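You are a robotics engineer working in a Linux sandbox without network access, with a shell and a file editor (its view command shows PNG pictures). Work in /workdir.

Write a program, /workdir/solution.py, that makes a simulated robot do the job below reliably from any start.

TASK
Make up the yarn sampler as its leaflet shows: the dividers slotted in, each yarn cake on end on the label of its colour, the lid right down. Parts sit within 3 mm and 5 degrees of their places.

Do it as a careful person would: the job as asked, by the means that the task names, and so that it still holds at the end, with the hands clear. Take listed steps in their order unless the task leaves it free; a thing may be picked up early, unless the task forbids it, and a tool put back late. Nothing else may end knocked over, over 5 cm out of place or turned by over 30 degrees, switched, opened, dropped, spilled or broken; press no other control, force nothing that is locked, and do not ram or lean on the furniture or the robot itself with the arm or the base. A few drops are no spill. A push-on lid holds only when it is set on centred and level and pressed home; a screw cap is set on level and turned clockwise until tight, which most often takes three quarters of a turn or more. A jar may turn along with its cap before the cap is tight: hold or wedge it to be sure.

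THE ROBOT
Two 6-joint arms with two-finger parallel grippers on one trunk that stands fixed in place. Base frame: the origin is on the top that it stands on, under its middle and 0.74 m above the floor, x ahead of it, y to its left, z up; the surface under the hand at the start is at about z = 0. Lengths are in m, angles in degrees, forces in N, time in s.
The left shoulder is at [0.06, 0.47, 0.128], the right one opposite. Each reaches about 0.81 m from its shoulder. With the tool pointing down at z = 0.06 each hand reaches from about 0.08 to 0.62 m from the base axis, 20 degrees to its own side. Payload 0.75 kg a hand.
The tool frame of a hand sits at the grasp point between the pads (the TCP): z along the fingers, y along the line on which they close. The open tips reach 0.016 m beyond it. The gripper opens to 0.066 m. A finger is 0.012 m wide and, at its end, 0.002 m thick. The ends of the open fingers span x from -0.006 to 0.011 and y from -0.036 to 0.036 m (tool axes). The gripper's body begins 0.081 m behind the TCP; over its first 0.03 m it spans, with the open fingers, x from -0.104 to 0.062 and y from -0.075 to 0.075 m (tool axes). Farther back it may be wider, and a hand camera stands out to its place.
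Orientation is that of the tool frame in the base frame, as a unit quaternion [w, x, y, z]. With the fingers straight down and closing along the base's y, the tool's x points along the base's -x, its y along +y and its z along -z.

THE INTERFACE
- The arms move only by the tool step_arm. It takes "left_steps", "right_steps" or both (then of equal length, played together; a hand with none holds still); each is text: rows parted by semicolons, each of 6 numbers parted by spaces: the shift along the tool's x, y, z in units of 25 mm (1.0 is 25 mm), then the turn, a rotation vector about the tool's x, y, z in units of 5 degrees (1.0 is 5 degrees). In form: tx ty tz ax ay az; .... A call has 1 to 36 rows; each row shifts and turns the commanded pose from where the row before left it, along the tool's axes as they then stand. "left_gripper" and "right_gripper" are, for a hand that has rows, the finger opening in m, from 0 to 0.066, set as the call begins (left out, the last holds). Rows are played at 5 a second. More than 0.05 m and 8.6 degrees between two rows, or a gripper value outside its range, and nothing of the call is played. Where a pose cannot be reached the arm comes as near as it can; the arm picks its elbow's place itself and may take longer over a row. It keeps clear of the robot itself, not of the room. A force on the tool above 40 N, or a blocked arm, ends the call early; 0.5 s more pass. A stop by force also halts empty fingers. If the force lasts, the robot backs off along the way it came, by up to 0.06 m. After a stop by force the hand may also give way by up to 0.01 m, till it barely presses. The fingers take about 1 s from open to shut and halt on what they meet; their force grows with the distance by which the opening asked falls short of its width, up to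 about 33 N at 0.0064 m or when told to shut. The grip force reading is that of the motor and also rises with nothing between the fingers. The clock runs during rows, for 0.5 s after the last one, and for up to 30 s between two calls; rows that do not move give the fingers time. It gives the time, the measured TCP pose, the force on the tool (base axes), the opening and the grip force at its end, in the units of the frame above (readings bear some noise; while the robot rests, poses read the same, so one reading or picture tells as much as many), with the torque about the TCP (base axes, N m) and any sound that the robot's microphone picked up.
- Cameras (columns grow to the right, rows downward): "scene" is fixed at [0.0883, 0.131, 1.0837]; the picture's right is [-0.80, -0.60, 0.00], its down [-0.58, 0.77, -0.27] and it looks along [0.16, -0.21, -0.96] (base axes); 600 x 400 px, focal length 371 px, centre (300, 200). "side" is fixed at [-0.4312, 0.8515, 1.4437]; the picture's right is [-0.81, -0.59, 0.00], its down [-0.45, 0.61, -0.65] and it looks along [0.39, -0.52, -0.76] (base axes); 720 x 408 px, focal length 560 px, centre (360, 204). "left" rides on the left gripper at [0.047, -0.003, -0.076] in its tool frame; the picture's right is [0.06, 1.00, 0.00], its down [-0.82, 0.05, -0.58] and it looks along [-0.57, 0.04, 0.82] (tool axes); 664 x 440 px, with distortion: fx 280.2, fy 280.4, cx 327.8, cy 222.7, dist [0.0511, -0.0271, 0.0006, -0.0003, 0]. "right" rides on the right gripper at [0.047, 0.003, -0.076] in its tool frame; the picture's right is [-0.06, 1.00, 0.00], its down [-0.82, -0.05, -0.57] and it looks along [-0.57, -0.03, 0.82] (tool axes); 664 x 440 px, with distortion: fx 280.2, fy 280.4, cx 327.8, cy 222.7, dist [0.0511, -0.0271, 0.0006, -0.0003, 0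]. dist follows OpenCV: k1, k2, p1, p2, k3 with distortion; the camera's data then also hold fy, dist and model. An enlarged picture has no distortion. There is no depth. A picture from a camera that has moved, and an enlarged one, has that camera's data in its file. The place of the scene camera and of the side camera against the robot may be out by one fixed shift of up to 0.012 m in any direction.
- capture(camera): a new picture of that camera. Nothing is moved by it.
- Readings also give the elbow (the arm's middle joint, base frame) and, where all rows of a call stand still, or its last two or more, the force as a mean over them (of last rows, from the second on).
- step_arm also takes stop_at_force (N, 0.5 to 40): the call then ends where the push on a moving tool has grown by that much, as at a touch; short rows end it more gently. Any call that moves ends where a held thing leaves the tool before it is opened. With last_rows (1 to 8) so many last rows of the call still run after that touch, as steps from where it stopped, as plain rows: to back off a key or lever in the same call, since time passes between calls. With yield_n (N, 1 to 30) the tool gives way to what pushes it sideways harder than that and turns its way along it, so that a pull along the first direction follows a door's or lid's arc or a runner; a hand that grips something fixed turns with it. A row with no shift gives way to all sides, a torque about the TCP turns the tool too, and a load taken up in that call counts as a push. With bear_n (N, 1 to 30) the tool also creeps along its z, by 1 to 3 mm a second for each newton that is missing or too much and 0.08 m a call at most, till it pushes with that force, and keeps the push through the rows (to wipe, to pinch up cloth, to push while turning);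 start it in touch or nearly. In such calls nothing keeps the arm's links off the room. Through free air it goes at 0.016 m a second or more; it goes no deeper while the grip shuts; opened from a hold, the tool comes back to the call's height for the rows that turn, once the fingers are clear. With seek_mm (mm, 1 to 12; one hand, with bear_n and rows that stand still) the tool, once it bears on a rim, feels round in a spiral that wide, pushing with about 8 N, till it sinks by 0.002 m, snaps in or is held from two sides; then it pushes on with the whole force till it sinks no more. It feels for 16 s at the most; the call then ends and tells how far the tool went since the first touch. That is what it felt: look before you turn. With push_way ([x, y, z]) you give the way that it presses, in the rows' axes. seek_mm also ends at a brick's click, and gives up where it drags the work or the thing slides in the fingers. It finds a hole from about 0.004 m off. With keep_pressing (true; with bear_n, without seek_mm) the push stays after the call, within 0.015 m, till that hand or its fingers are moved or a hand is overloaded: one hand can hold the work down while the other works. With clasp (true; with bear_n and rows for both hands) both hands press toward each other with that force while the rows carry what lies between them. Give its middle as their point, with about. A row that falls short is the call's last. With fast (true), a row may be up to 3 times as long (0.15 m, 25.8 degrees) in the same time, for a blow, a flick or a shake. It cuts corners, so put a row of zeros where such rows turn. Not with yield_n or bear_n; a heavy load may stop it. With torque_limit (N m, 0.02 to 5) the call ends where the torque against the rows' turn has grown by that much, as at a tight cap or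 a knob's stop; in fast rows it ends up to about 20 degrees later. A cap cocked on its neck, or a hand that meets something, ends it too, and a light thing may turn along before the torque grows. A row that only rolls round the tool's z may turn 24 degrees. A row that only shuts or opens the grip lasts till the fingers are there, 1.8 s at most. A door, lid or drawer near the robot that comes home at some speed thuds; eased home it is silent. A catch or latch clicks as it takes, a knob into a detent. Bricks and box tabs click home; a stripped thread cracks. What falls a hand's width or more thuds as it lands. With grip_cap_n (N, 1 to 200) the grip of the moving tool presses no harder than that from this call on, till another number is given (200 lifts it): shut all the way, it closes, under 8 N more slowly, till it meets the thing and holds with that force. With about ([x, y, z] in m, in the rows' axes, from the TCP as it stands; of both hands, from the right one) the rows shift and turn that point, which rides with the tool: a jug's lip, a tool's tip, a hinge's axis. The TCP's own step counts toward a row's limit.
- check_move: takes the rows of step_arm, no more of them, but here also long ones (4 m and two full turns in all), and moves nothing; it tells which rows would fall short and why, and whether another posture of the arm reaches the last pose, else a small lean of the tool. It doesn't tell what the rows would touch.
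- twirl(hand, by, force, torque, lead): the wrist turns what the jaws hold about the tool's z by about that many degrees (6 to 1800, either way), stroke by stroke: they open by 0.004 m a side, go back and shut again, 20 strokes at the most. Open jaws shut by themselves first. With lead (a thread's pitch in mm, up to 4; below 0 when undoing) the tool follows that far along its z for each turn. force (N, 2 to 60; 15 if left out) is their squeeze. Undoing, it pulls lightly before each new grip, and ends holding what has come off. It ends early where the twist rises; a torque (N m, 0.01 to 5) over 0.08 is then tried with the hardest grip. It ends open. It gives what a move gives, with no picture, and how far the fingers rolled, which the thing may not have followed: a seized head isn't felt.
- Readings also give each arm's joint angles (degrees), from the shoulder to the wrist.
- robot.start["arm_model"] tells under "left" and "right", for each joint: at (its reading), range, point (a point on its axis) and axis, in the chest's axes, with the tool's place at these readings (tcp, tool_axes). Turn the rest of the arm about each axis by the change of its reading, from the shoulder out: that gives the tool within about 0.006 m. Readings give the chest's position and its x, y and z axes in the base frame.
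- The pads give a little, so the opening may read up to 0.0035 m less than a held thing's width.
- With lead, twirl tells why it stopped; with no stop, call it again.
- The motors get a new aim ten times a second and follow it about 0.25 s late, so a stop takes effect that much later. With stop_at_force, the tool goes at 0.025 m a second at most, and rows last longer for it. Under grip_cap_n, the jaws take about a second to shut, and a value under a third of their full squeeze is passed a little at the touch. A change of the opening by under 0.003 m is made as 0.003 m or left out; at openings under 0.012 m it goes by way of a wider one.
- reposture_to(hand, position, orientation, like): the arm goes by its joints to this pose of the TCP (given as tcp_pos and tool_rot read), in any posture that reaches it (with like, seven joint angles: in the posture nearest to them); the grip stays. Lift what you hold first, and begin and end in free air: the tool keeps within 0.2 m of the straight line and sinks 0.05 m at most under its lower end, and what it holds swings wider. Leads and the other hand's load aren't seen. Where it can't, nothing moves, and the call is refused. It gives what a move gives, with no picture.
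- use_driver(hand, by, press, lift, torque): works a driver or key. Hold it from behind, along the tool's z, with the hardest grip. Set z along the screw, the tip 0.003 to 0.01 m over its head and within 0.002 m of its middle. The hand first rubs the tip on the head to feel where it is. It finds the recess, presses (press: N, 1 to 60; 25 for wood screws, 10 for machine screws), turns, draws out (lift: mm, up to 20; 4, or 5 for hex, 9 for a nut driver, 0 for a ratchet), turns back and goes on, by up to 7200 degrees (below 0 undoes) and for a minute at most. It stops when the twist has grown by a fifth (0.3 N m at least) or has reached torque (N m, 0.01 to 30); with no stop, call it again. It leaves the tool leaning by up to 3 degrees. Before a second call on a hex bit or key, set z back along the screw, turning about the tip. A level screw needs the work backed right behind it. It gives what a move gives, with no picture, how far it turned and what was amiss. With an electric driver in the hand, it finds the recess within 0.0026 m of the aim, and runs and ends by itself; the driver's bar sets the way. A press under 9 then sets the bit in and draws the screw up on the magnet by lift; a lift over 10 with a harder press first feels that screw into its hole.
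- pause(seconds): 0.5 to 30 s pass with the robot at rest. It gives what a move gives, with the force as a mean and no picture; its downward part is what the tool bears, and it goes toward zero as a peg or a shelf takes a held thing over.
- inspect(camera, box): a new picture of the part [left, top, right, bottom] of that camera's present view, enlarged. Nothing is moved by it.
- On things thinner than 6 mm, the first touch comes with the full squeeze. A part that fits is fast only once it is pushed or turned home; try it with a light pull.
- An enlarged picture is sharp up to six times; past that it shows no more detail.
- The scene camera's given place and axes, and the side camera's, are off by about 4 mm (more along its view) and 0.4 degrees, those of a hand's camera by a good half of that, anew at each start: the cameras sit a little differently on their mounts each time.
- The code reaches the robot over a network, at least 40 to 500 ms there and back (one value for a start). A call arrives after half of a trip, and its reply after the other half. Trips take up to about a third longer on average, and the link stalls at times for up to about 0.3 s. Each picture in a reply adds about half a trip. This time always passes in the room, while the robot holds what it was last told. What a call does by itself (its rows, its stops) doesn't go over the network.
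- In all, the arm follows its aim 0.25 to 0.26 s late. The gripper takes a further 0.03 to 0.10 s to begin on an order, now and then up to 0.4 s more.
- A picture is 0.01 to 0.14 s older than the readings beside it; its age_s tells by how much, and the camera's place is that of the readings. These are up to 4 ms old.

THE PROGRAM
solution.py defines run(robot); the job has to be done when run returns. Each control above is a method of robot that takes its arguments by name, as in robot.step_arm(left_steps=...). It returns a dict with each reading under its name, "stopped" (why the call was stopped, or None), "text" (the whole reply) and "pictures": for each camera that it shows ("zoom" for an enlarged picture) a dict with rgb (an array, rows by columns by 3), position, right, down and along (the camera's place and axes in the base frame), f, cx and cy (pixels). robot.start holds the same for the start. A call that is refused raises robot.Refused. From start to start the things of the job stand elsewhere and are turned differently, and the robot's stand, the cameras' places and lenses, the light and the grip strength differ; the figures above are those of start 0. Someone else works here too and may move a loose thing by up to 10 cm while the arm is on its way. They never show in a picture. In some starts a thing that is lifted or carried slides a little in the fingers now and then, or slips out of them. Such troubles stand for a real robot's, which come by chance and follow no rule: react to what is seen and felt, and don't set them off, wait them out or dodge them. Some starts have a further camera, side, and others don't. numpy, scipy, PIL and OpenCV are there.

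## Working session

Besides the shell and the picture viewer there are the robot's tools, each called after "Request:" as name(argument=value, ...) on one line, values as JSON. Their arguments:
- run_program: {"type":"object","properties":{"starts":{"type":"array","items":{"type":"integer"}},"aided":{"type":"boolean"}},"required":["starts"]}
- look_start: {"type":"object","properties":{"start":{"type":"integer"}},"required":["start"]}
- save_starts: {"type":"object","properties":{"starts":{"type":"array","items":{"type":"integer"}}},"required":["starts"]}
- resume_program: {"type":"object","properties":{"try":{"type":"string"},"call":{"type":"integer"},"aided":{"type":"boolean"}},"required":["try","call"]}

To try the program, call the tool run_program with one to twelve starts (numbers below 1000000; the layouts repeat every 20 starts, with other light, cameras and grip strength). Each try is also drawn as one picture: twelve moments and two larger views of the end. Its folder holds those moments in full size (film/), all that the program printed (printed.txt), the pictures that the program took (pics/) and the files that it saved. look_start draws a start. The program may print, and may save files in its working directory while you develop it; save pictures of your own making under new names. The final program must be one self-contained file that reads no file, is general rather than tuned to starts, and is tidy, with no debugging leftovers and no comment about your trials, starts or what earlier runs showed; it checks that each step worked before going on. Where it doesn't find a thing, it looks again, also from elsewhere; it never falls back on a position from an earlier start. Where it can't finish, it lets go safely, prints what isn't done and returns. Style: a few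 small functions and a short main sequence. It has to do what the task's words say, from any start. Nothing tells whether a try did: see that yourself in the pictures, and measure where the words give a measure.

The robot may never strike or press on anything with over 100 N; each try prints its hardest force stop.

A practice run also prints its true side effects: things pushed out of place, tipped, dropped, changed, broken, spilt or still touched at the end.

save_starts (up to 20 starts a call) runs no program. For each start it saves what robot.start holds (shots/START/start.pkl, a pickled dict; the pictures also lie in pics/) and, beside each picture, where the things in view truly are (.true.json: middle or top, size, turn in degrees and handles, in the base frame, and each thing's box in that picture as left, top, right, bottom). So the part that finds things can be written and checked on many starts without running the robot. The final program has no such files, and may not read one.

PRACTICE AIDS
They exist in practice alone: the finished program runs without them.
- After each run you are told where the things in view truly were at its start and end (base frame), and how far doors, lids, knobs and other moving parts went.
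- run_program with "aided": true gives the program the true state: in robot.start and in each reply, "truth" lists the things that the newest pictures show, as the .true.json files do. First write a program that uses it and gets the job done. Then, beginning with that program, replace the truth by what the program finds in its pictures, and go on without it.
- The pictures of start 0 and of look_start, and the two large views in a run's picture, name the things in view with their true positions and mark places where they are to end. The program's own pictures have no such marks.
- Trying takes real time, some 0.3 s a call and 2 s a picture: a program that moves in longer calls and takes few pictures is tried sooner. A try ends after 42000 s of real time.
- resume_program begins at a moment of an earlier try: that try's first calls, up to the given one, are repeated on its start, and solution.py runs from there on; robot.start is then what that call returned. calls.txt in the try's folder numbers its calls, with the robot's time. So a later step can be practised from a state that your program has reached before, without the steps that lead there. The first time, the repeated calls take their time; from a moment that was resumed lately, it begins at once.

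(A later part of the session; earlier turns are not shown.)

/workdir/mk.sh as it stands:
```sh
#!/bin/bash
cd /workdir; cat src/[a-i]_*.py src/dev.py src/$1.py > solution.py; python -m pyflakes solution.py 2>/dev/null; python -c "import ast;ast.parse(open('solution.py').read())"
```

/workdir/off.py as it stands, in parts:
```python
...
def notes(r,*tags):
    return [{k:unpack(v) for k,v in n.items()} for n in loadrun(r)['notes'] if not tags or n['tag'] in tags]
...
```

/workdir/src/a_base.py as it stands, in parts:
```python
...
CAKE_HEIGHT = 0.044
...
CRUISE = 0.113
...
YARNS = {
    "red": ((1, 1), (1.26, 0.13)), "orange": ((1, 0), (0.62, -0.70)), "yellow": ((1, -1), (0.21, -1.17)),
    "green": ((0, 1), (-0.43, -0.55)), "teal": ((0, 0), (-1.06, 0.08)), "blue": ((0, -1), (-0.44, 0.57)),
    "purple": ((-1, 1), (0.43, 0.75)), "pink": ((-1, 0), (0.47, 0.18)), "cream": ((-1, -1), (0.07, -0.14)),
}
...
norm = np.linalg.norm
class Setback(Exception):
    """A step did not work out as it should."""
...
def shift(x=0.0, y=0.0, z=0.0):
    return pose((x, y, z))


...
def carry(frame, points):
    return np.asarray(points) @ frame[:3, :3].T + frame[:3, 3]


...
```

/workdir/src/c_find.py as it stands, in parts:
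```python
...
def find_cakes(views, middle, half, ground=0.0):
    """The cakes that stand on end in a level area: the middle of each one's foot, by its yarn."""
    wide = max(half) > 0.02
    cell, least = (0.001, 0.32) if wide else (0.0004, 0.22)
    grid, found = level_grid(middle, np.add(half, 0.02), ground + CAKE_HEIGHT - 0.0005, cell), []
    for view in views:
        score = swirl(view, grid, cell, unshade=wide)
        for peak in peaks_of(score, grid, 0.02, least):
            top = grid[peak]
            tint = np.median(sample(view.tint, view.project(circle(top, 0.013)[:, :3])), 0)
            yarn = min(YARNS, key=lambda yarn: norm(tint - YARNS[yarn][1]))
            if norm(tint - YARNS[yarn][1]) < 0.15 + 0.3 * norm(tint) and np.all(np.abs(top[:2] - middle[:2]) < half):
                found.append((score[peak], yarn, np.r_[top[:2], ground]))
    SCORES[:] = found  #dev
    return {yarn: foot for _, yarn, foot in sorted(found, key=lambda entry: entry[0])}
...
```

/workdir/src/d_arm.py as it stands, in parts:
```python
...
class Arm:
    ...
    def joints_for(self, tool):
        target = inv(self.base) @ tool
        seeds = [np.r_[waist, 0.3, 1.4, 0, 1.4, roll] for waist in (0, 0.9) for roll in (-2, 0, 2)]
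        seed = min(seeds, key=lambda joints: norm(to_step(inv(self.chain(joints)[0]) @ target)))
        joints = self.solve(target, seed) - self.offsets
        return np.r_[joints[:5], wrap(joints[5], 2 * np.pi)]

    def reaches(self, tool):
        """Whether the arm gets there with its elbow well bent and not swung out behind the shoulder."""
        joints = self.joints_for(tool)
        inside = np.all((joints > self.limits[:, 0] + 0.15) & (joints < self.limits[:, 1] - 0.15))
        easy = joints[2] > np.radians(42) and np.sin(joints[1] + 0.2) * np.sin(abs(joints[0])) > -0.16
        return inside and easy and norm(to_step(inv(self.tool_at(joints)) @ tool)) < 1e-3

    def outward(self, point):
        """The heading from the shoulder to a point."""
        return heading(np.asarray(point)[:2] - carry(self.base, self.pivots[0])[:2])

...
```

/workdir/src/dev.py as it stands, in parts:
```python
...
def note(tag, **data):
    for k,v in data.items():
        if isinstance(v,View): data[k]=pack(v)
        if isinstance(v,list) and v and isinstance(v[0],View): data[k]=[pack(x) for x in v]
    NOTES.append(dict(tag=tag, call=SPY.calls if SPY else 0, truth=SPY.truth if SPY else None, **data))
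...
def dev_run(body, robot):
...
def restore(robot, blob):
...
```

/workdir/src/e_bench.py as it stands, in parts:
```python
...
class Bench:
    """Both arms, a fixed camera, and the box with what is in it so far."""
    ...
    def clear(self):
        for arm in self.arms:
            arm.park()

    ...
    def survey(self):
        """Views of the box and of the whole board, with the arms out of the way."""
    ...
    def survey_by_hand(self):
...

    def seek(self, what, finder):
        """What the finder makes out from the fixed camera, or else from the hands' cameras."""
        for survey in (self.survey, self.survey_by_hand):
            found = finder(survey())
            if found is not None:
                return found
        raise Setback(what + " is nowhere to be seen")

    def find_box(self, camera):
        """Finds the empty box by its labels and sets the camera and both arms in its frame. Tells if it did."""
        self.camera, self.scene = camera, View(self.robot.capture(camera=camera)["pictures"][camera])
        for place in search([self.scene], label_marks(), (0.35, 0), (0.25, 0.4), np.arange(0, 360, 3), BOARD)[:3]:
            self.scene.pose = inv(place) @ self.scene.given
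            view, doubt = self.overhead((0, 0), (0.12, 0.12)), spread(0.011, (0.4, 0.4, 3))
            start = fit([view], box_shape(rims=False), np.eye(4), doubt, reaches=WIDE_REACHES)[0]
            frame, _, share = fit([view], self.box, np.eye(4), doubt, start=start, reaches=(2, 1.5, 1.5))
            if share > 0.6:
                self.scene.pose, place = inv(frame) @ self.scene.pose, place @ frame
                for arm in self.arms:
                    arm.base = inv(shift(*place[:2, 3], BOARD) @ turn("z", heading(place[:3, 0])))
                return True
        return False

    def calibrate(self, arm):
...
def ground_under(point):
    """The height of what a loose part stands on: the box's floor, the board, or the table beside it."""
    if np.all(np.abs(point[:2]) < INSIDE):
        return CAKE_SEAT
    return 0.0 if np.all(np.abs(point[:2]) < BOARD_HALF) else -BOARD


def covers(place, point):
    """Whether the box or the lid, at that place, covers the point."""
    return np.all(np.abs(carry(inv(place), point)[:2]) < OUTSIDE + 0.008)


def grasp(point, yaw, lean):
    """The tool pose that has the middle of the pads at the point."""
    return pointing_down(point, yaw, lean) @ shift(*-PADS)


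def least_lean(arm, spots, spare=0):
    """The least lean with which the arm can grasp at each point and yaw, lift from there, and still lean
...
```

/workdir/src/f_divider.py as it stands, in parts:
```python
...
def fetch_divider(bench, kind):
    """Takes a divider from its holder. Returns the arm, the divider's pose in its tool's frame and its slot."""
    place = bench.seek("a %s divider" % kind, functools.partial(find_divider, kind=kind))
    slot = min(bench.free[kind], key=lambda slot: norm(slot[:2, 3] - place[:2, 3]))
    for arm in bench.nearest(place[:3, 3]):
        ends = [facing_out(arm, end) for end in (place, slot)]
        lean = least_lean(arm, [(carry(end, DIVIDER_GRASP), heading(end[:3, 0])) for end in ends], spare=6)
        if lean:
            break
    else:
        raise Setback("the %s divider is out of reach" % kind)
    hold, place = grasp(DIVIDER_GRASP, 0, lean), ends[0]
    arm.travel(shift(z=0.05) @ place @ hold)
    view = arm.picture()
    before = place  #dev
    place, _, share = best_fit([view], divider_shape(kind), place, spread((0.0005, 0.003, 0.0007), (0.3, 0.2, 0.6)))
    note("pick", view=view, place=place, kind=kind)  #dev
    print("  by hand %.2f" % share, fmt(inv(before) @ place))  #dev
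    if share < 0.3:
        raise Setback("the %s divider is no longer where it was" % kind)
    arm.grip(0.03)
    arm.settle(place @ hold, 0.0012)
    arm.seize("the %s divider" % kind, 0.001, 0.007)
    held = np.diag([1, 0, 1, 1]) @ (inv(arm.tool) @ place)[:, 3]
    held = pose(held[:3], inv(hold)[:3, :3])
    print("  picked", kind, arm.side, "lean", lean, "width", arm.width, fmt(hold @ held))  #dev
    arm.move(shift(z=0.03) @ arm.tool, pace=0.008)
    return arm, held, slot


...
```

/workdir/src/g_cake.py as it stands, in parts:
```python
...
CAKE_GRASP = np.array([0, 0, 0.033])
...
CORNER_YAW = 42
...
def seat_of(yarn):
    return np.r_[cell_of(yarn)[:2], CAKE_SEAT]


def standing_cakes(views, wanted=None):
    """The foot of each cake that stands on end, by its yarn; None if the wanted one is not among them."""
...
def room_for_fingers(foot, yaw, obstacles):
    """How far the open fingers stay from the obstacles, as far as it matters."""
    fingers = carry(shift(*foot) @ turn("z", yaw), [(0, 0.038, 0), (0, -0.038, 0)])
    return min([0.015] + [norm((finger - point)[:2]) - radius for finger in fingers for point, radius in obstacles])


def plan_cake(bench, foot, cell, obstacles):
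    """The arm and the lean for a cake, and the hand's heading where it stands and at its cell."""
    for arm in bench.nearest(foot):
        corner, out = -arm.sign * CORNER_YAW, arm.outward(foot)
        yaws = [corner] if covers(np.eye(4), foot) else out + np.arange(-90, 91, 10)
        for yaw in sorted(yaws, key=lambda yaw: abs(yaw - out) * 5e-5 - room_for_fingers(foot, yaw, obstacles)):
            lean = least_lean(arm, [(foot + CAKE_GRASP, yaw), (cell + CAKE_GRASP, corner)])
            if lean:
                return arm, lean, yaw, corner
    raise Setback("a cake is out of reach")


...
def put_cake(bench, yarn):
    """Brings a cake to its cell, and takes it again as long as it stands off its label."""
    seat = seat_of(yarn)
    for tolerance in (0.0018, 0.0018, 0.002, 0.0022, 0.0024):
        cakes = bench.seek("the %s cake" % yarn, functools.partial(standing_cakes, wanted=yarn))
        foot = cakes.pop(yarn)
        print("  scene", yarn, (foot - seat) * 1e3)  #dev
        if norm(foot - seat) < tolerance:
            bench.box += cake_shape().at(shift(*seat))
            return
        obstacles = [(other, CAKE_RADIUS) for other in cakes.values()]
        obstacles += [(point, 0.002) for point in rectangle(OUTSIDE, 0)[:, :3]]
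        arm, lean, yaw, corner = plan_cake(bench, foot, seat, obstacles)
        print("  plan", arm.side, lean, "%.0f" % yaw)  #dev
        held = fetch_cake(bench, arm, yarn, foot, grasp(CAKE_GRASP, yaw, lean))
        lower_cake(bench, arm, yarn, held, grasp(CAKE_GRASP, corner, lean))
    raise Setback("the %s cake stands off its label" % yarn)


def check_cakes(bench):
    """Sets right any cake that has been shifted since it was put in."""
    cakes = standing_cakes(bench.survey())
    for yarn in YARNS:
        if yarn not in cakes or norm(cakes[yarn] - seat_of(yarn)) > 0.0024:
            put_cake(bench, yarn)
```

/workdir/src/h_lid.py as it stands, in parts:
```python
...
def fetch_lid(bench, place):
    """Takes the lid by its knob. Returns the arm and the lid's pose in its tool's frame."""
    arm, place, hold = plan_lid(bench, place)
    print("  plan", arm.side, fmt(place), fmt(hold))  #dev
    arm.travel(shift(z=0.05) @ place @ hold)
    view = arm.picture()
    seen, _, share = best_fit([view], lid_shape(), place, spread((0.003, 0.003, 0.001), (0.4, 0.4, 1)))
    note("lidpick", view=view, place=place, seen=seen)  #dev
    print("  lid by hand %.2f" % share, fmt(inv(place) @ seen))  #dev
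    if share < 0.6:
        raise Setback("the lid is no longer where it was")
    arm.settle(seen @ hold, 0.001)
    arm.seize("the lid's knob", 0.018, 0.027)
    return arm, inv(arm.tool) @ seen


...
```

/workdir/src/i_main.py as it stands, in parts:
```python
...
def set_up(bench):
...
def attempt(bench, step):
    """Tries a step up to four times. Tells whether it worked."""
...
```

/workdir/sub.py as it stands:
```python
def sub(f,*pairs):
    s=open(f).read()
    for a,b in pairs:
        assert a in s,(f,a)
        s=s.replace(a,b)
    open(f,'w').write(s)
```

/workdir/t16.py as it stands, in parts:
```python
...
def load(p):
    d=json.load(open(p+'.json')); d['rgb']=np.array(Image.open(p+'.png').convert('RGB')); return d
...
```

```bash
cd /workdir && cat > t55.py <<'E'
from off import *
seats={y:seat_of(y) for y in YARNS}
for f in sorted(glob.glob('runs/%s*/notes.pkl'%sys.argv[1])):
    N=[n for n in pickle.load(open(f,'rb'))['notes'] if n['tag']=='survey']
    print(f[5:-10],len(N))
    for y in YARNS:
        s=[(i,(n['cakes'][y]-seats[y])[:2]*1e3) for i,n in enumerate(N) if y in n['cakes'] and norm(n['cakes'][y]-seats[y])<0.008]
        a=np.array([v for _,v in s])
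        if norm(a-a[-1],axis=1).max()>0.85: print('   ',y,' '.join('%d:(%.1f %.1f)'%(i,*v) for k,(i,v) in enumerate(s) if k==0 or norm(v-s[k-1][1])>0.1))
E
python t55.py 025; python t27.py 025 | tail -22
```

```text
025_start2000 22
    red 1:(0.8 1.8) 2:(0.6 -0.2) 5:(0.8 0.2) 6:(0.6 -0.2) 7:(0.6 0.2) 8:(1.0 -0.2) 9:(0.8 0.0) 10:(0.6 -0.2) 19:(0.4 -0.2) 20:(0.6 -0.2)
    blue 13:(-2.0 0.2) 14:(-0.6 0.8) 16:(-0.6 1.2) 19:(-0.6 0.8) 21:(-0.4 0.8)
025_start2021 21
    orange 4:(0.4 1.2) 5:(0.8 2.0) 8:(0.8 2.2) 10:(0.8 2.0) 12:(0.8 2.2) 18:(0.8 2.0) 19:(0.8 2.4) 20:(0.8 2.2)
    blue 12:(0.0 1.8) 13:(0.2 -0.4) 14:(0.0 -0.4) 15:(0.2 -0.4) 16:(0.0 -0.4) 17:(0.2 -0.4) 18:(0.4 -0.6) 20:(0.6 -0.4)
025_start2042 19
025_start2063 19
025_start2084 20
    red 1:(1.0 1.8) 2:(0.8 -0.8) 4:(0.6 -0.6) 5:(0.6 -1.0) 6:(1.0 -0.6) 7:(0.6 -0.6) 8:(0.6 -1.0) 10:(1.0 -0.6) 11:(1.0 -1.0) 12:(0.8 -0.8) 16:(0.6 -1.0) 17:(0.8 -0.8) 18:(0.6 -1.0) 19:(0.6 -0.6)
025_start2105 19
    pink 15:(-1.0 -0.4) 16:(-1.0 -0.8) 17:(-1.4 0.0) 18:(-1.0 -0.8)
025_start2126 20
    red 1:(-0.6 -0.6) 2:(-0.6 -1.0) 3:(-0.6 -0.6) 6:(-1.0 -1.4) 7:(-0.8 -1.2) 8:(-0.6 -0.6) 9:(-0.4 -0.4) 10:(-0.6 -1.0) 11:(-0.8 -0.8) 12:(-0.6 -0.6) 13:(-0.8 -0.4) 15:(-0.8 -0.8) 16:(-0.8 -0.4) 17:(-1.0 -1.0) 18:(-0.6 -0.6)
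025_start2147 19
025_start2168 24
    red 1:(2.2 1.8) 2:(0.4 0.4) 3:(0.4 0.0) 4:(0.6 0.6) 6:(0.4 0.4) 7:(0.6 0.6) 8:(0.4 0.4) 11:(0.2 0.6) 12:(0.4 0.8) 13:(0.0 0.6) 14:(0.0 0.4) 16:(0.4 0.8) 18:(0.4 0.4) 20:(0.4 0.8)
    orange 5:(2.0 1.0) 6:(1.0 1.4) 11:(0.6 1.4) 16:(1.0 1.4) 19:(1.0 1.8) 20:(0.6 1.8) 21:(0.6 1.4) 22:(0.6 1.8)
    pink 18:(2.6 1.8) 19:(-0.0 0.4) 21:(0.4 0.4) 22:(-0.0 0.4) 23:(0.4 0.4)
    cream 21:(2.4 0.6) 22:(-0.6 0.0)
025_start2189 20
    yellow 5:(0.0 2.0) 6:(0.0 0.8) 12:(0.4 0.4) 14:(0.0 0.8) 15:(0.4 0.4) 19:(0.0 0.8)
025_start2210 20
    red 1:(2.0 1.6) 2:(0.0 -0.6) 8:(0.2 -0.8) 9:(0.0 -1.0) 10:(0.0 -0.6) 12:(0.0 -1.0) 13:(-0.4 -1.0) 14:(0.0 -0.6) 16:(0.0 -1.0) 17:(-0.4 -1.0) 18:(-0.2 -0.8)
025_start2231 24
    red 1:(-1.6 -1.0) 2:(0.6 -1.6) 3:(0.6 -1.4) 4:(1.0 -1.2) 6:(0.4 -1.4) 7:(0.6 -1.2) 10:(0.4 -1.8) 11:(0.6 -1.2) 13:(0.4 -1.0) 14:(0.4 -1.4) 15:(0.4 -1.0) 16:(0.6 -1.2) 17:(0.2 -1.6) 18:(0.6 -0.8) 19:(0.6 -1.2) 20:(0.4 -1.4) 21:(0.6 -1.6) 22:(0.6 -1.2) 23:(0.8 -1.4)
    orange 4:(-1.0 -0.2) 6:(-1.0 -0.4) 9:(-1.4 -0.8) 10:(-1.8 -0.8) 11:(-1.4 -0.8) 13:(-1.4 -0.4) 14:(-1.4 0.0) 15:(-1.6 -0.8) 16:(-1.6 -0.2) 17:(-1.4 -0.8) 18:(-1.2 -0.6) 19:(-1.2 -0.4) 20:(-1.0 -0.4) 21:(-1.2 -0.4) 22:(-1.0 -0.4) 23:(-1.6 -1.0)
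    yellow 6:(-2.0 0.8) 7:(-0.6 1.0) 9:(-0.6 1.4) 11:(-0.6 1.0) 13:(-0.2 1.0) 14:(-0.6 1.0) 15:(-0.6 1.8) 16:(-0.4 1.2) 17:(-0.6 1.0) 19:(-0.6 1.4) 20:(-0.2 1.0) 21:(-1.0 1.0) 22:(-0.2 1.0) 23:(-0.4 1.0)
    teal 11:(-1.0 0.2) 12:(-1.0 0.4) 13:(-1.0 0.2) 15:(-1.0 0.6) 16:(-1.0 0.4) 17:(-1.0 0.2) 18:(-1.0 0.0) 19:(-0.8 0.4) 20:(-1.0 0.6) 21:(-1.0 0.2) 22:(-0.8 0.4) 23:(-1.0 -0.4)
    purple 15:(-2.2 -0.8) 16:(-0.4 -1.4) 17:(-0.4 -1.0) 19:(-0.4 -1.4) 20:(-0.4 -1.0) 21:(-0.4 -1.4) 22:(-0.2 -1.2) 23:(-0.4 -1.0)
    pink 18:(-2.0 -2.2) 19:(-0.0 -0.8) 20:(0.4 -0.8) 21:(-0.0 -0.8) 22:(0.2 -1.0)
    cream 21:(-3.4 -1.8) 22:(-0.8 -0.6) 23:(-1.2 -0.2)
  0.6  0.4  0.9  0.  -0.2  0. ] scene-own [ 1.   0.4  0.4  0.7 -0.5 -1.1  0.4  1.   0.5  0.6  1.2 -0.4 -0.6 -0.1  0.8  0.9  0.1 -0.4  0.4 -0.   0.9  0.1 -0.3  0.3  0.4  0.9 -0.8  1.3  0.7  0.9  0.7  0.5 -0.1  1.  -0.   0.9  1.   0.6  0.4
 -0.3 -0.1 -0.1 -0.2 -0.6 -0.7]
025_start21 hover [ 1.9  2.   0.6  1.4  0.2  0.8  1.2  0.3  1.4 -0.5  0.9  0.   0.4  1.1 -0.5  0.4  0.  -0.1  0.2  0.2 -0.5  0.2 -0.3  0.3  0.  -0.7 -0.2 -4.1 -2.9 -2.3 -3.4 -1.8 -1.4 -2.7 -3.9 -2.6 -0.2  0.4  0.6
  0.3 -0.4 -0.6  0.  -0.2  0.2] scene-own [-0.3 -0.5 -0.4 -1.1 -0.9  0.1 -1.  -0.7 -0.2 -0.1  1.3  0.7  0.5 -0.6  0.   0.6 -0.1 43.1  0.4  0.2 -0.2  0.7 -0.5  0.4  0.3  0.3  0.7  2.6  2.3  1.8  1.2  1.3  1.  -1.7  2.6  2.5  0.9  0.2  0.9
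  1.   1.3  0.1  0.1 -0.1  0.9]
025_start22 hover [-0.5  0.2  0.  -0.7 -1.1 -0.  -1.3 -1.3 -0.3  2.1  1.6  0.6  2.2  0.   0.3  1.4  1.2  1.9] scene-own [ 2.4  1.  -0.5 -0.   0.1  0.5  0.3  0.1 -0.2 -2.1 -1.3 -1.7 -1.  -1.2 -0.9 -1.5 -2.8 -3.4]
regrips
025_start20 red left [0.8 1.8] own [0.  0.4] [0.3 0.2] -> [ 0.6 -0.2]
025_start20 blue right [-2.   0.2] own [ 0.8 -0.4] [-0.3  0.1] -> [-0.6  0.8]
025_start20 blue right [0.  1.8] own [ 0.  -0.8] [ 0.2 -0.7] -> [ 0.2 -0.4]
025_start20 red left [1.  1.8] own [-0.4  0.4] [0.2 0. ] -> [ 0.8 -0.8]
025_start21 red left [2.2 1.8] own [0.8 0.4] [-0.3  0.6] -> [0.4 0.4]
025_start21 orange right [2. 1.] own [ 0.4 -0.4] [0.1 0.5] -> [1.  1.4]
025_start21 pink right [2.6 1.8] own [0.4 0.4] [-0.3  0.3] -> [-0.   0.4]
025_start21 cream right [2.4 0.6] own [ 0.4 -0.8] [-0.4 -0.5] -> [-0.6  0. ]
025_start21 yellow right [0. 2.] own [ 0.4 -0.4] [ 0.1 -0.2] -> [0.  0.8]
025_start22 red left [2.  1.6] own [0.  0.4] [-0.4 -0.3] -> [ 0.  -0.6]
025_start22 red left [-1.6 -1. ] own [0.4 0.4] [0.7 0. ] -> [ 0.6 -1.6]
025_start22 yellow right [-2.   0.8] own [ 0.4 -0.8] [-0.6 -0.4] -> [-0.6  1. ]
025_start22 purple left [-2.2 -0.8] own [0.4 0.4] [-0.6 -0.5] -> [-0.4 -1.4]
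025_start22 pink right [-2.  -2.2] own [0.4 0. ] [-0.2  0.3] -> [-0.  -0.8]
025_start22 cream right [-3.4 -1.8] own [ 1.2 -0.4] [-0.3 -0.1] -> [-0.8 -0.6]
```

```bash
cd /workdir && sed -n '/== the lid/,$p' runs/025_start2000/log.txt | grep -v -E "locate|first share" | cut -c1-150; for f in runs/025*/log.txt; do echo -n "$(grep -c 'push 8' $f) "; done
```

```text
== the lid 616
CHECKPOINT 15 call 616
    survey box 0.88 [-0.01  0.   -0.    0.   -0.   -0.01]
    lid [(array([ -2.09, 346.81,  -0.79,   0.15,   0.29, -82.54]), 0.99), (array([  2.51, 353.55,   0.51,   0.26,  -0.04,   7.41]), 0.76), (array([-12
  plan left [ -2.09 346.81  -0.79   0.3   -0.16  97.46] [ -0.22   1.5   59.43 109.23 126.59 -15.35]
  lid by hand 0.93 [-0.52 -0.02 -0.76  0.    0.22  0.09]
  gripped the lid's knob left 0.023 23.0
  lid seen 0.75 [ 0.54 -1.07 65.48 -0.07  0.26  0.03] vs expected [ 0.75 -0.22  0.12 -0.22  0.18  0.11] [-3.5, 6.4, -2.5]
  lid seen 0.75 [-0.   -1.42 39.19 -0.11 -0.09 -0.1 ] vs expected [-0.27  0.03 -0.23 -0.02 -0.02  0.  ] [1.6, -1.9, -0.1]
  lid seen 0.75 [ 0.03 -0.86 38.72 -0.03  0.05 -0.01] vs expected [-0.01 -0.13  0.05 -0.04 -0.05 -0.03] [-6.2, 9.9, -2.5]
  push 2
  lid seen 0.70 [ 0.49 -1.41 27.42  3.13 -0.04 -0.48] vs expected [ 0.19  2.53  0.62  3.61  0.07 -0.15] [-3.7, 4.8, 3.8]
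  push 8
  lid seen 0.70 [ 0.52 -1.13 27.35  2.9  -0.42 -0.51] vs expected [-0.07  2.93  0.22  3.09 -0.05 -0.21] [6.5, -12.5, 6.7]
  lid seen 0.73 [ 0.54 -1.83 39.42  0.07 -0.11  0.26] vs expected [ 0.16  0.16  0.08  0.29 -0.14  0.24] [-2.0, 0.8, -0.7]
  lid seen 0.75 [ 0.68 -1.46 39.73  0.17 -0.04  0.36] vs expected [-0.03  0.1   0.34  0.08  0.06  0.03] [5.0, -8.7, -3.2]
  lid seen 0.74 [ 0.77 -1.74 39.36 -0.14 -0.35 -0.22] vs expected [ 0.09  0.01 -0.23 -0.03 -0.02 -0.01] [7.2, -13.3, -1.9]
  lid seen 0.74 [-0.52 -1.42 38.76  0.1   0.19 -0.02] vs expected [-0.08 -0.35 -0.17 -0.02  0.03  0.01] [-3.7, 7.4, -2.3]
  push 2
  lid seen 0.63 [ 0.56 -2.18 26.73  2.59  0.08 -0.57] vs expected [-0.29  2.87 -0.39  3.16  0.42 -0.21] [1.9, -5.6, 8.2]
  push 8
  lid seen 0.72 [ 0.21 -1.35 27.14  3.02 -0.08 -0.34] vs expected [-0.53  2.65  0.25  3.37  0.28 -0.02] [4.7, -9.4, 3.7]
  lid seen 0.73 [ 0.03 -1.64 40.5   0.12 -0.04 -0.09] vs expected [ 0.09 -0.16  0.17  0.17 -0.09 -0.06] [3.8, -4.4, -4.8]
  lid seen 0.76 [ 0.34 -0.55 38.68  0.47  0.22  0.26] vs expected [-0.03  0.24  0.09  0.31  0.09  0.06] [-2.7, 3.8, -1.3]
  push 2
  lid seen 0.75 [ 1.03 -0.13 21.95  0.26 -0.07 -0.05] vs expected [ 0.12  0.04 -0.06 -0.04  0.01 -0.02] [1.7, -1.4, 6.2]
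  push 8
  lid seen 0.72 [ 0.38  0.62 21.02 -0.39 -0.09 -0.25] vs expected [-0.39 -0.55 -0.4  -0.85 -0.11  0.02] [3.5, -5.3, 2.4]
  push 20
  lid seen 0.77 [-0.03  0.89 20.89 -0.38  0.   -0.01] vs expected [ 0.48 -1.23  0.07 -1.24 -0.51  0.17] [-0.2, 1.8, 15.2]
  lid seen 0.67 [ 0.9  -0.66 20.95 -0.39  0.11  0.13] vs expected [ 0.32  0.09 -0.21  0.03  0.11  0.16] [0.2, 1.4, -5.1]
    survey box 0.73 [ 0.2  -0.27  0.   -0.   -0.   -0.05]
The sampler is made up.
3 1 1 1 1 1 1 1 1 1 1 1 
```

```bash
cd /workdir && python - <<'E'
from sub import sub
sub('src/c_find.py',('ground + CAKE_HEIGHT - 0.0005','ground + CAKE_HEIGHT - 0.0012'))
sub('src/g_cake.py',('(0.0018, 0.0018, 0.002, 0.0022, 0.0024)','(0.0015, 0.0015, 0.0018, 0.002, 0.0022)'),
('''    cakes = standing_cakes(bench.survey())
    for yarn in YARNS:
        if yarn not in cakes or norm(cakes[yarn] - seat_of(yarn)) > 0.0024:
            put_cake(bench, yarn)
''','''    for tolerance in (0.002, 0.0022, 0.0024):
        cakes = standing_cakes(bench.survey())
        astray = [yarn for yarn in YARNS if yarn not in cakes or norm(cakes[yarn] - seat_of(yarn)) > tolerance]
        if not astray:
            break
        for yarn in astray:
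            put_cake(bench, yarn)
'''))
E
grep -h "lid by hand" runs/02*/log.txt | awk '{print $4}' | sort | uniq -c | tr '\n' ' '; echo; grep -h "  by hand" runs/02*/log.txt | awk '{print $3}' | sort | head -12 | tr '\n' ' '; echo
grep -h -B3 -A2 "cake is not where" runs/02[1-5]*/log.txt | grep "  scene" | paste - - | cut -c1-120
cat > t56.py <<'E'
from off import *
import base64
class R: start={}
b=restore(R, base64.b64encode(zlib.compress(open('runs/025_start2021/ck_5.pkl','rb').read())))
for x in np.arange(0.19,-0.2,-0.038):
    row=''
    for y in np.arange(-0.45,0.46,0.04):
        foot=np.array([x,y,0]); foot[2]=ground_under(foot)
        try: a,lean,yaw,c=plan_cake(b,foot,seat_of('red'),[]); row+=' %s%2d'%(a.side[0],lean)
        except Setback: row+='  --'
    print('%5.2f'%x,row)
E
time python t56.py
```

```text
      1 0.93       1 0.95       3 0.96       4 0.97      12 0.98      27 0.99       6 1.00 
0.56 0.57 0.58 0.58 0.64 0.65 0.65 0.66 0.67 0.67 0.67 0.68 
  scene red [ -61.4 -403.    -5.1]	  scene red [ -61.  -401.6   -5.1]
  scene teal [ -83.  -174.    -5.1]	  scene teal [ -70.4 -253.4   -5.1]
  scene blue [  -1.4 -111.6   -5.1]	  scene blue [  48.6 -129.    -5.1]
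  scene purple [ 140.6 -320.4   -5.1]	  scene purple [ 129.4 -410.4   -5.1]
  scene teal [ -90.4 -167.    -5.1]	  scene teal [ -83.  -250.2   -5.1]
  scene yellow [-143.4 -191.    -5.1]	  scene yellow [-174.  -192.6   -5.1]
  scene green [  80.4 -402.4   -5.1]	  scene green [  -1.4 -432.    -5.1]
  scene red [ -61.  -403.    -5.1]	  scene red [ -81.8 -425.2   -5.1]
  scene cream [-0.6 -0.4  0. ]	  scene orange [  19.8 -175.6   -5.1]
  scene orange [  66.  -220.    -5.1]	
 0.19  r16 r16 r16 r16 r16 r16 r16 r16 r16 r16 r16 r24 r32 l28 l20 l12 l 8 l 8 l 8 l 8 l 8 l 8 l 8
 0.15  r16 r16 r16 r16 r16 r16 r16 r16 r16 r16 r16 r16 r24 l20 l12 l 8 l 8 l 8 l 8 l 8 l 8 l 8 l 8
 0.11  r16 r16 r16 r16 r16 r16 r16 r16 r16 r16 r16 r16 r16 l12 l 8 l 8 l 8 l 8 l 8 l 8 l 8 l 8 l 8
 0.08  r16 r16 r16 r16 r16 r16 r16 r16 r16 r16 r16 r16 r16 l 8 l 8 l 8 l 8 l 8 l 8 l 8 l 8 l 8 l 8
 0.04  r16 r16 r16 r16 r16 r16 r16 r16 r16 r16 r16 r16 r16 l 8 l 8 l 8 l 8 l 8 l 8 l 8 l 8 l 8 l 8
-0.00  r16 r16 r16 r16 r16 r16 r16 r16 r16 r16 r16 r16 r16 l 8 l 8 l 8 l 8 l 8 l 8 l 8 l 8 l 8 l 8
-0.04  r16 r16 r16 r16 r16 r16 r16 r16 r16 r16 r16 r16 r16 l 8 l 8 l 8 l 8 l 8 l 8 l 8 l 8 l 8 l 8
-0.08  r16 r16 r16 r16 r16 r16 r16 r16 r16 r16 r16 r16 r16 l 8 l 8 l 8 l 8 l 8 l 8 l 8 l 8 l 8 l 8
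-0.11  r16 r16 r20 r28 r32 r16 r16 r16 r16 r16 r16 r16 r16 l 8 l 8 l 8 l 8 l 8 l 8 l 8 l 8 l28 l24
-0.15  r16 r16 r20 r32 r32 r32 r16 r16 r16 r16 r16 r16 r16 l 8 l 8 l 8 l 8 l 8 l 8 l 8 l32 l32 l24
-0.19   --  -- r16 r24 r32 r32 r28 r16 r16 r16 r16 r16 r16 l 8 l 8 l 8 l 8 l 8 l 8 l32 l32 l32 l24
real	0m18.063s
user	0m18.196s
sys	0m0.043s
```

```bash
cd /workdir && grep -h "  plan [lr][a-z]* [0-9]" runs/02[1-5]*/log.txt | awk '{print $3}' | sort -n | uniq -c | tr '\n' ' '; cat > t57.py <<'E'
from off import *
import base64
class R: start={}
b=restore(R, base64.b64encode(zlib.compress(open('runs/025_start2021/ck_5.pkl','rb').read())))
a=b.arms[1]
print(np.degrees(a.limits).T, carry(a.base,a.pivots[0]))
for foot in ([-0.15,-0.33,0],[-0.11,-0.29,0],[-0.084,-0.257,0],[-0.19,-0.45,-0.011]):
    foot=np.array(foot); out=a.outward(foot); print(foot,out, plan_cake(b,foot,seat_of('red'),[])[1:])
    for lean in (4,16,32):
      for dy in (0,60):
        t=grasp(foot+CAKE_GRASP,out+dy,lean); u=shift(z=CRUISE-t[2,3])@t
        print('   ',lean,dy,a.reaches(t),np.degrees(a.joints_for(t)),a.reaches(u),np.degrees(a.joints_for(u)))
E
python t57.py
```

```text
    413 4      21 8      20 12      27 16       1 24 [[-175. -104.    2. -175. -105. -175.]
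 [ 175.   70.  178.  175.  126.  175.]] [-0.28 -0.43  0.07]
[-0.15 -0.33  0.  ] 38.029580337879 (32, np.float64(58.029580337879), 42)
    4 0 False [ 39.49 -31.02 154.11  -4.43  53.9   -1.13] False [ 39.5  -38.74 143.55  -4.43  72.19  -1.13]
    4 60 False [ 35.18 -29.2  153.01  -0.09  55.49 -67.87] False [ 35.2  -37.02 142.65  -0.71  73.63 -66.45]
    16 0 False [ 39.5  -42.19 161.24  -4.45  45.95  -1.11] False [ 39.52 -49.49 149.62  -4.44  64.87  -1.11]
    16 60 True [ 19.44 -31.38 156.    14.92  55.06 -92.24] True [ 19.46 -39.81 145.51  12.03  73.08 -85.78]
    32 0 False [ 39.53 -58.87 170.96  -4.51  36.91  -1.04] False [ 39.57 -64.95 158.02  -4.5   55.92  -1.04]
    32 60 True [  -1.97  -26.47  158.67   31.94   61.3  -124.21] True [  -1.95  -37.8   149.03   27.55   78.71 -111.7 ]
[-0.11 -0.29  0.  ] 39.828473792197904 (32, np.float64(69.82847379219791), 42)
    4 0 True [ 41.28 -18.04 144.85  -4.43  50.19  -1.14] False [ 41.29 -25.92 135.66  -4.43  67.25  -1.14]
    4 60 True [ 38.11 -16.61 143.61   0.05  52.24 -67.02] True [ 38.12 -24.44 134.57  -0.64  69.07 -65.63]
    16 0 False [ 41.28 -26.45 152.94  -4.45  38.5   -1.12] False [ 41.29 -35.06 143.    -4.44  57.05  -1.13]
    16 60 True [ 26.86 -18.7  147.15  15.9   49.91 -88.47] True [ 26.87 -27.24 138.06  12.37  66.64 -81.87]
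    32 0 False [ 41.29 -36.34 164.04  -4.52  21.3   -1.05] False [ 41.31 -47.22 153.2   -4.47  43.01  -1.1 ]
    32 60 True [  11.16  -15.99  150.75   36.53   54.11 -118.4 ] True [  11.18  -26.77  142.4    30.1    69.31 -105.1 ]
[-0.08 -0.26  0.  ] 41.74430491512236 (16, np.float64(51.74430491512236), 42)
    4 0 True [ 43.19 -10.   137.32  -4.43  49.67  -1.14] True [ 43.2  -17.48 128.91  -4.42  65.57  -1.15]
    4 60 True [ 40.54  -8.72 136.     0.05  51.93 -66.53] True [ 40.55 -16.12 127.69  -0.62  67.6  -65.21]
    16 0 True [ 43.19 -17.26 145.94  -4.45  36.31  -1.13] False [ 43.2  -25.74 137.    -4.44  53.74  -1.14]
    16 60 True [ 31.26 -10.75 139.86  16.04  48.62 -86.35] True [ 31.27 -18.85 131.57  12.49  64.16 -80.04]
    32 0 True [ 43.2  -24.74 157.54  -4.53  16.2   -1.04] False [ 43.21 -36.04 148.12  -4.47  36.92  -1.11]
    32 60 True [  18.33   -8.95  143.95   38.17   51.43 -115.07] True [  18.34  -18.96  136.4    31.19   65.13 -102.03]Traceback (most recent call last):
  File "/workdir/t57.py", line 8, in <module>
    foot=np.array(foot); out=a.outward(foot); print(foot,out, plan_cake(b,foot,seat_of('red'),[])[1:])
                                                              ~~~~~~~~~^^^^^^^^^^^^^^^^^^^^^^^^^^
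  File "<string>", line 1069, in plan_cake
off.Setback: a cake is out of reach
```

```bash
cd /workdir && python - <<'E'
from sub import sub
sub('src/g_cake.py',('''        yaws = [corner] if covers(np.eye(4), foot) else out + np.arange(-90, 91, 10)
        for yaw in sorted(yaws, key=lambda yaw: abs(yaw - out) * 5e-5 - room_for_fingers(foot, yaw, obstacles)):
            lean = least_lean(arm, [(foot + CAKE_GRASP, yaw), (cell + CAKE_GRASP, corner)])
            if lean:
                return arm, lean, yaw, corner
''','''        for yaw in [corner] if covers(np.eye(4), foot) else out + np.arange(-90, 91, 10):
            lean = least_lean(arm, [(foot + CAKE_GRASP, yaw), (cell + CAKE_GRASP, corner)])
            if lean:
                plans.append((lean + abs(yaw - out) / 10 - 2000 * room_for_fingers(foot, yaw, obstacles), lean, yaw))
        if plans:
            return arm, *min(plans)[1:], corner
'''),('corner, out = -arm.sign * CORNER_YAW, arm.outward(foot)','corner, out, plans = -arm.sign * CORNER_YAW, arm.outward(foot), []'))
sub('src/h_lid.py',('''    if share < 0.6:
        raise Setback("the lid is no longer''','''    if share < 0.8:
        raise Setback("the lid is no longer'''))
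sub('src/f_divider.py',('if share < 0.3:','if share < 0.4:'))
open('src/x12.py','w').write('''def seek(self, what, finder):
    self.clear()
    views = self.survey_by_hand()
    note("handsurvey", views=views, what=what)
    found = finder(views)
    print("  BY HAND", what, found is not None)
    if found is None: found = finder(self.survey())
    if found is None: raise Setback(what + " is nowhere to be seen")
    return found
Bench.seek = seek
def body(robot):
    bench = Bench(robot)
    set_up(bench)
    for kind in ("pale", "pale", "dark", "dark"):
        print("==", kind, robot.calls)
        attempt(bench, functools.partial(put_divider, kind=kind))
    print("== lid")
    attempt(bench, put_lid)
    print("== lid again")
    attempt(bench, put_lid)
    bench.clear()
def run(robot): dev_run(body,robot)
''')
E
time python t56.py; ./mk.sh x12
```

```text
 0.19  r16 r16 r16 r16 r16 r16 r16 r16 r16 r16 r16 r24 r32 l28 l20 l12 l 8 l 8 l 8 l 8 l 8 l 8 l 8
 0.15  r16 r16 r16 r16 r16 r16 r16 r16 r16 r16 r16 r16 r24 l20 l12 l 8 l 8 l 8 l 8 l 8 l 8 l 8 l 8
 0.11  r16 r16 r16 r16 r16 r16 r16 r16 r16 r16 r16 r16 r16 l12 l 8 l 8 l 8 l 8 l 8 l 8 l 8 l 8 l 8
 0.08  r16 r16 r16 r16 r16 r16 r16 r16 r16 r16 r16 r16 r16 l 8 l 8 l 8 l 8 l 8 l 8 l 8 l 8 l 8 l 8
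 0.04  r16 r16 r16 r16 r16 r16 r16 r16 r16 r16 r16 r16 r16 l 8 l 8 l 8 l 8 l 8 l 8 l 8 l 8 l 8 l 8
-0.00  r16 r16 r16 r16 r16 r16 r16 r16 r16 r16 r16 r16 r16 l 8 l 8 l 8 l 8 l 8 l 8 l 8 l 8 l 8 l 8
-0.04  r16 r16 r16 r16 r16 r16 r16 r16 r16 r16 r16 r16 r16 l 8 l 8 l 8 l 8 l 8 l 8 l 8 l 8 l 8 l 8
-0.08  r16 r16 r16 r16 r16 r16 r16 r16 r16 r16 r16 r16 r16 l 8 l 8 l 8 l 8 l 8 l 8 l 8 l 8 l 8 l 8
-0.11  r16 r16 r16 r16 r16 r16 r16 r16 r16 r16 r16 r16 r16 l 8 l 8 l 8 l 8 l 8 l 8 l 8 l 8 l 8 l 8
-0.15  r16 r16 r16 r16 r16 r16 r16 r16 r16 r16 r16 r16 r16 l 8 l 8 l 8 l 8 l 8 l 8 l 8 l12 l16 l12
-0.19   --  -- r16 r24 r28 r20 r16 r16 r16 r16 r16 r16 r16 l 8 l 8 l 8 l 8 l 8 l 8 l 8 l24 l24 l20
real	2m11.454s
user	2m11.364s
sys	0m0.028s
```

Request:
run_program(starts=[2252,2273])

```text
start 2252: the program ran to its end; ended at 851 s after 437 calls; force stops 0; side effects: none; picture: runs/026_start2252/film.png
truly, at the start (base frame, m): pale divider middle [0.198, 0.068, 0.027], turned -90.0 degrees; dark divider middle [0.475, 0.068, 0.027], turned -90.0 degrees; pale divider middle [0.198, -0.156, 0.027], turned -90.0 degrees; dark divider middle [0.475, -0.156, 0.027], turned -90.0 degrees; sample cake middle [0.333, -0.383, 0.033], turned -90.0 degrees; sample cake middle [0.415, -0.219, 0.033], turned -50.0 degrees; sample cake middle [0.251, -0.301, 0.033], turned -10.0 degrees; sample cake middle [0.415, -0.383, 0.033], turned 30.0 degrees; sample cake middle [0.251, -0.219, 0.033], turned 70.0 degrees; sample cake middle [0.333, -0.219, 0.033], turned 110.0 degrees; sample cake middle [0.415, -0.301, 0.033], turned 150.0 degrees; sample cake middle [0.251, -0.383, 0.033], turned -170.0 degrees; sample cake middle [0.333, -0.301, 0.033], turned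 -130.0 degrees; sampler lid middle [0.333, 0.32, 0.041], turned 92.0 degrees; finishing basket middle [0.625, 0.725, 0.04], turned -90.0 degrees; yellow baby jumper middle [0.622, 0.741, 0.029], its own corners (two of the hem, then the upper outer ends) [[0.581, 0.812, 0.006], [0.688, 0.63, 0.009], [0.673, 0.77, 0.008], [0.665, 0.769, 0.005]], the middle of its top edge [0.659, 0.798, 0.019], 21% lying open
truly, at the end (base frame, m): pale divider middle [0.304, -0.045, 0.032], turned -90.0 degrees; dark divider middle [0.334, -0.013, 0.032], turned 0.0 degrees; pale divider middle [0.364, -0.045, 0.032], turned -90.0 degrees; dark divider middle [0.334, -0.076, 0.032], turned 180.0 degrees; sample cake middle [0.333, -0.383, 0.033], turned -90.0 degrees; sample cake middle [0.415, -0.219, 0.033], turned -50.0 degrees; sample cake middle [0.251, -0.301, 0.033], turned -10.0 degrees; sample cake middle [0.415, -0.383, 0.033], turned 30.0 degrees; sample cake middle [0.251, -0.219, 0.033], turned 70.0 degrees; sample cake middle [0.333, -0.219, 0.033], turned 110.0 degrees; sample cake middle [0.415, -0.301, 0.033], turned 150.0 degrees; sample cake middle [0.251, -0.383, 0.033], turned -170.0 degrees; sample cake middle [0.333, -0.301, 0.033], turned -130.0 degrees; sampler lid middle [0.335, -0.044, 0.063], turned 90.0 degrees; finishing basket middle [0.625, 0.725, 0.04], turned -90.0 degrees

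start 2273: the program ran to its end; ended at 830 s after 448 calls; force stops 0; side effects: none; picture: runs/026_start2273/film.png
truly, at the start (base frame, m): pale divider middle [0.198, 0.068, 0.027], turned -90.0 degrees; dark divider middle [0.475, 0.068, 0.027], turned -90.0 degrees; pale divider middle [0.198, -0.156, 0.027], turned -90.0 degrees; dark divider middle [0.475, -0.156, 0.027], turned -90.0 degrees; sample cake middle [0.333, -0.383, 0.033], turned -90.0 degrees; sample cake middle [0.415, -0.219, 0.033], turned -50.0 degrees; sample cake middle [0.251, -0.301, 0.033], turned -10.0 degrees; sample cake middle [0.415, -0.383, 0.033], turned 30.0 degrees; sample cake middle [0.251, -0.219, 0.033], turned 70.0 degrees; sample cake middle [0.333, -0.219, 0.033], turned 110.0 degrees; sample cake middle [0.415, -0.301, 0.033], turned 150.0 degrees; sample cake middle [0.231, -0.376, 0.033], turned 6.0 degrees; sample cake middle [0.333, -0.301, 0.033], turned -130.0 degrees; sampler lid middle [0.335, 0.221, 0.041], turned -90.0 degrees; finishing basket middle [0.625, 0.725, 0.04], turned -90.0 degrees; yellow baby jumper middle [0.622, 0.741, 0.029], its own corners (two of the hem, then the upper outer ends) [[0.581, 0.812, 0.006], [0.688, 0.63, 0.009], [0.673, 0.77, 0.008], [0.665, 0.769, 0.005]], the middle of its top edge [0.659, 0.798, 0.019], 21% lying open
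truly, at the end (base frame, m): pale divider middle [0.305, -0.044, 0.032], turned -90.0 degrees; dark divider middle [0.335, -0.012, 0.032], turned 0.0 degrees; pale divider middle [0.365, -0.044, 0.032], turned -90.0 degrees; dark divider middle [0.335, -0.075, 0.032], turned 180.0 degrees; sample cake middle [0.333, -0.383, 0.033], turned -90.0 degrees; sample cake middle [0.415, -0.219, 0.033], turned -50.0 degrees; sample cake middle [0.251, -0.301, 0.033], turned -10.0 degrees; sample cake middle [0.415, -0.383, 0.033], turned 30.0 degrees; sample cake middle [0.251, -0.219, 0.033], turned 70.0 degrees; sample cake middle [0.333, -0.219, 0.033], turned 110.0 degrees; sample cake middle [0.415, -0.301, 0.033], turned 150.0 degrees; sample cake middle [0.231, -0.376, 0.033], turned 6.0 degrees; sample cake middle [0.333, -0.301, 0.033], turned -130.0 degrees; sampler lid middle [0.334, -0.043, 0.063], turned -90.0 degrees; yellow baby jumper middle [0.622, 0.741, 0.029], its own corners (two of the hem, then the upper outer ends) [[0.581, 0.812, 0.006], [0.688, 0.63, 0.009], [0.673, 0.77, 0.008], [0.665, 0.769, 0.005]], the middle of its top edge [0.659, 0.798, 0.019], 21% lying open; finishing basket middle [0.625, 0.725, 0.04], turned -90.0 degrees
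```

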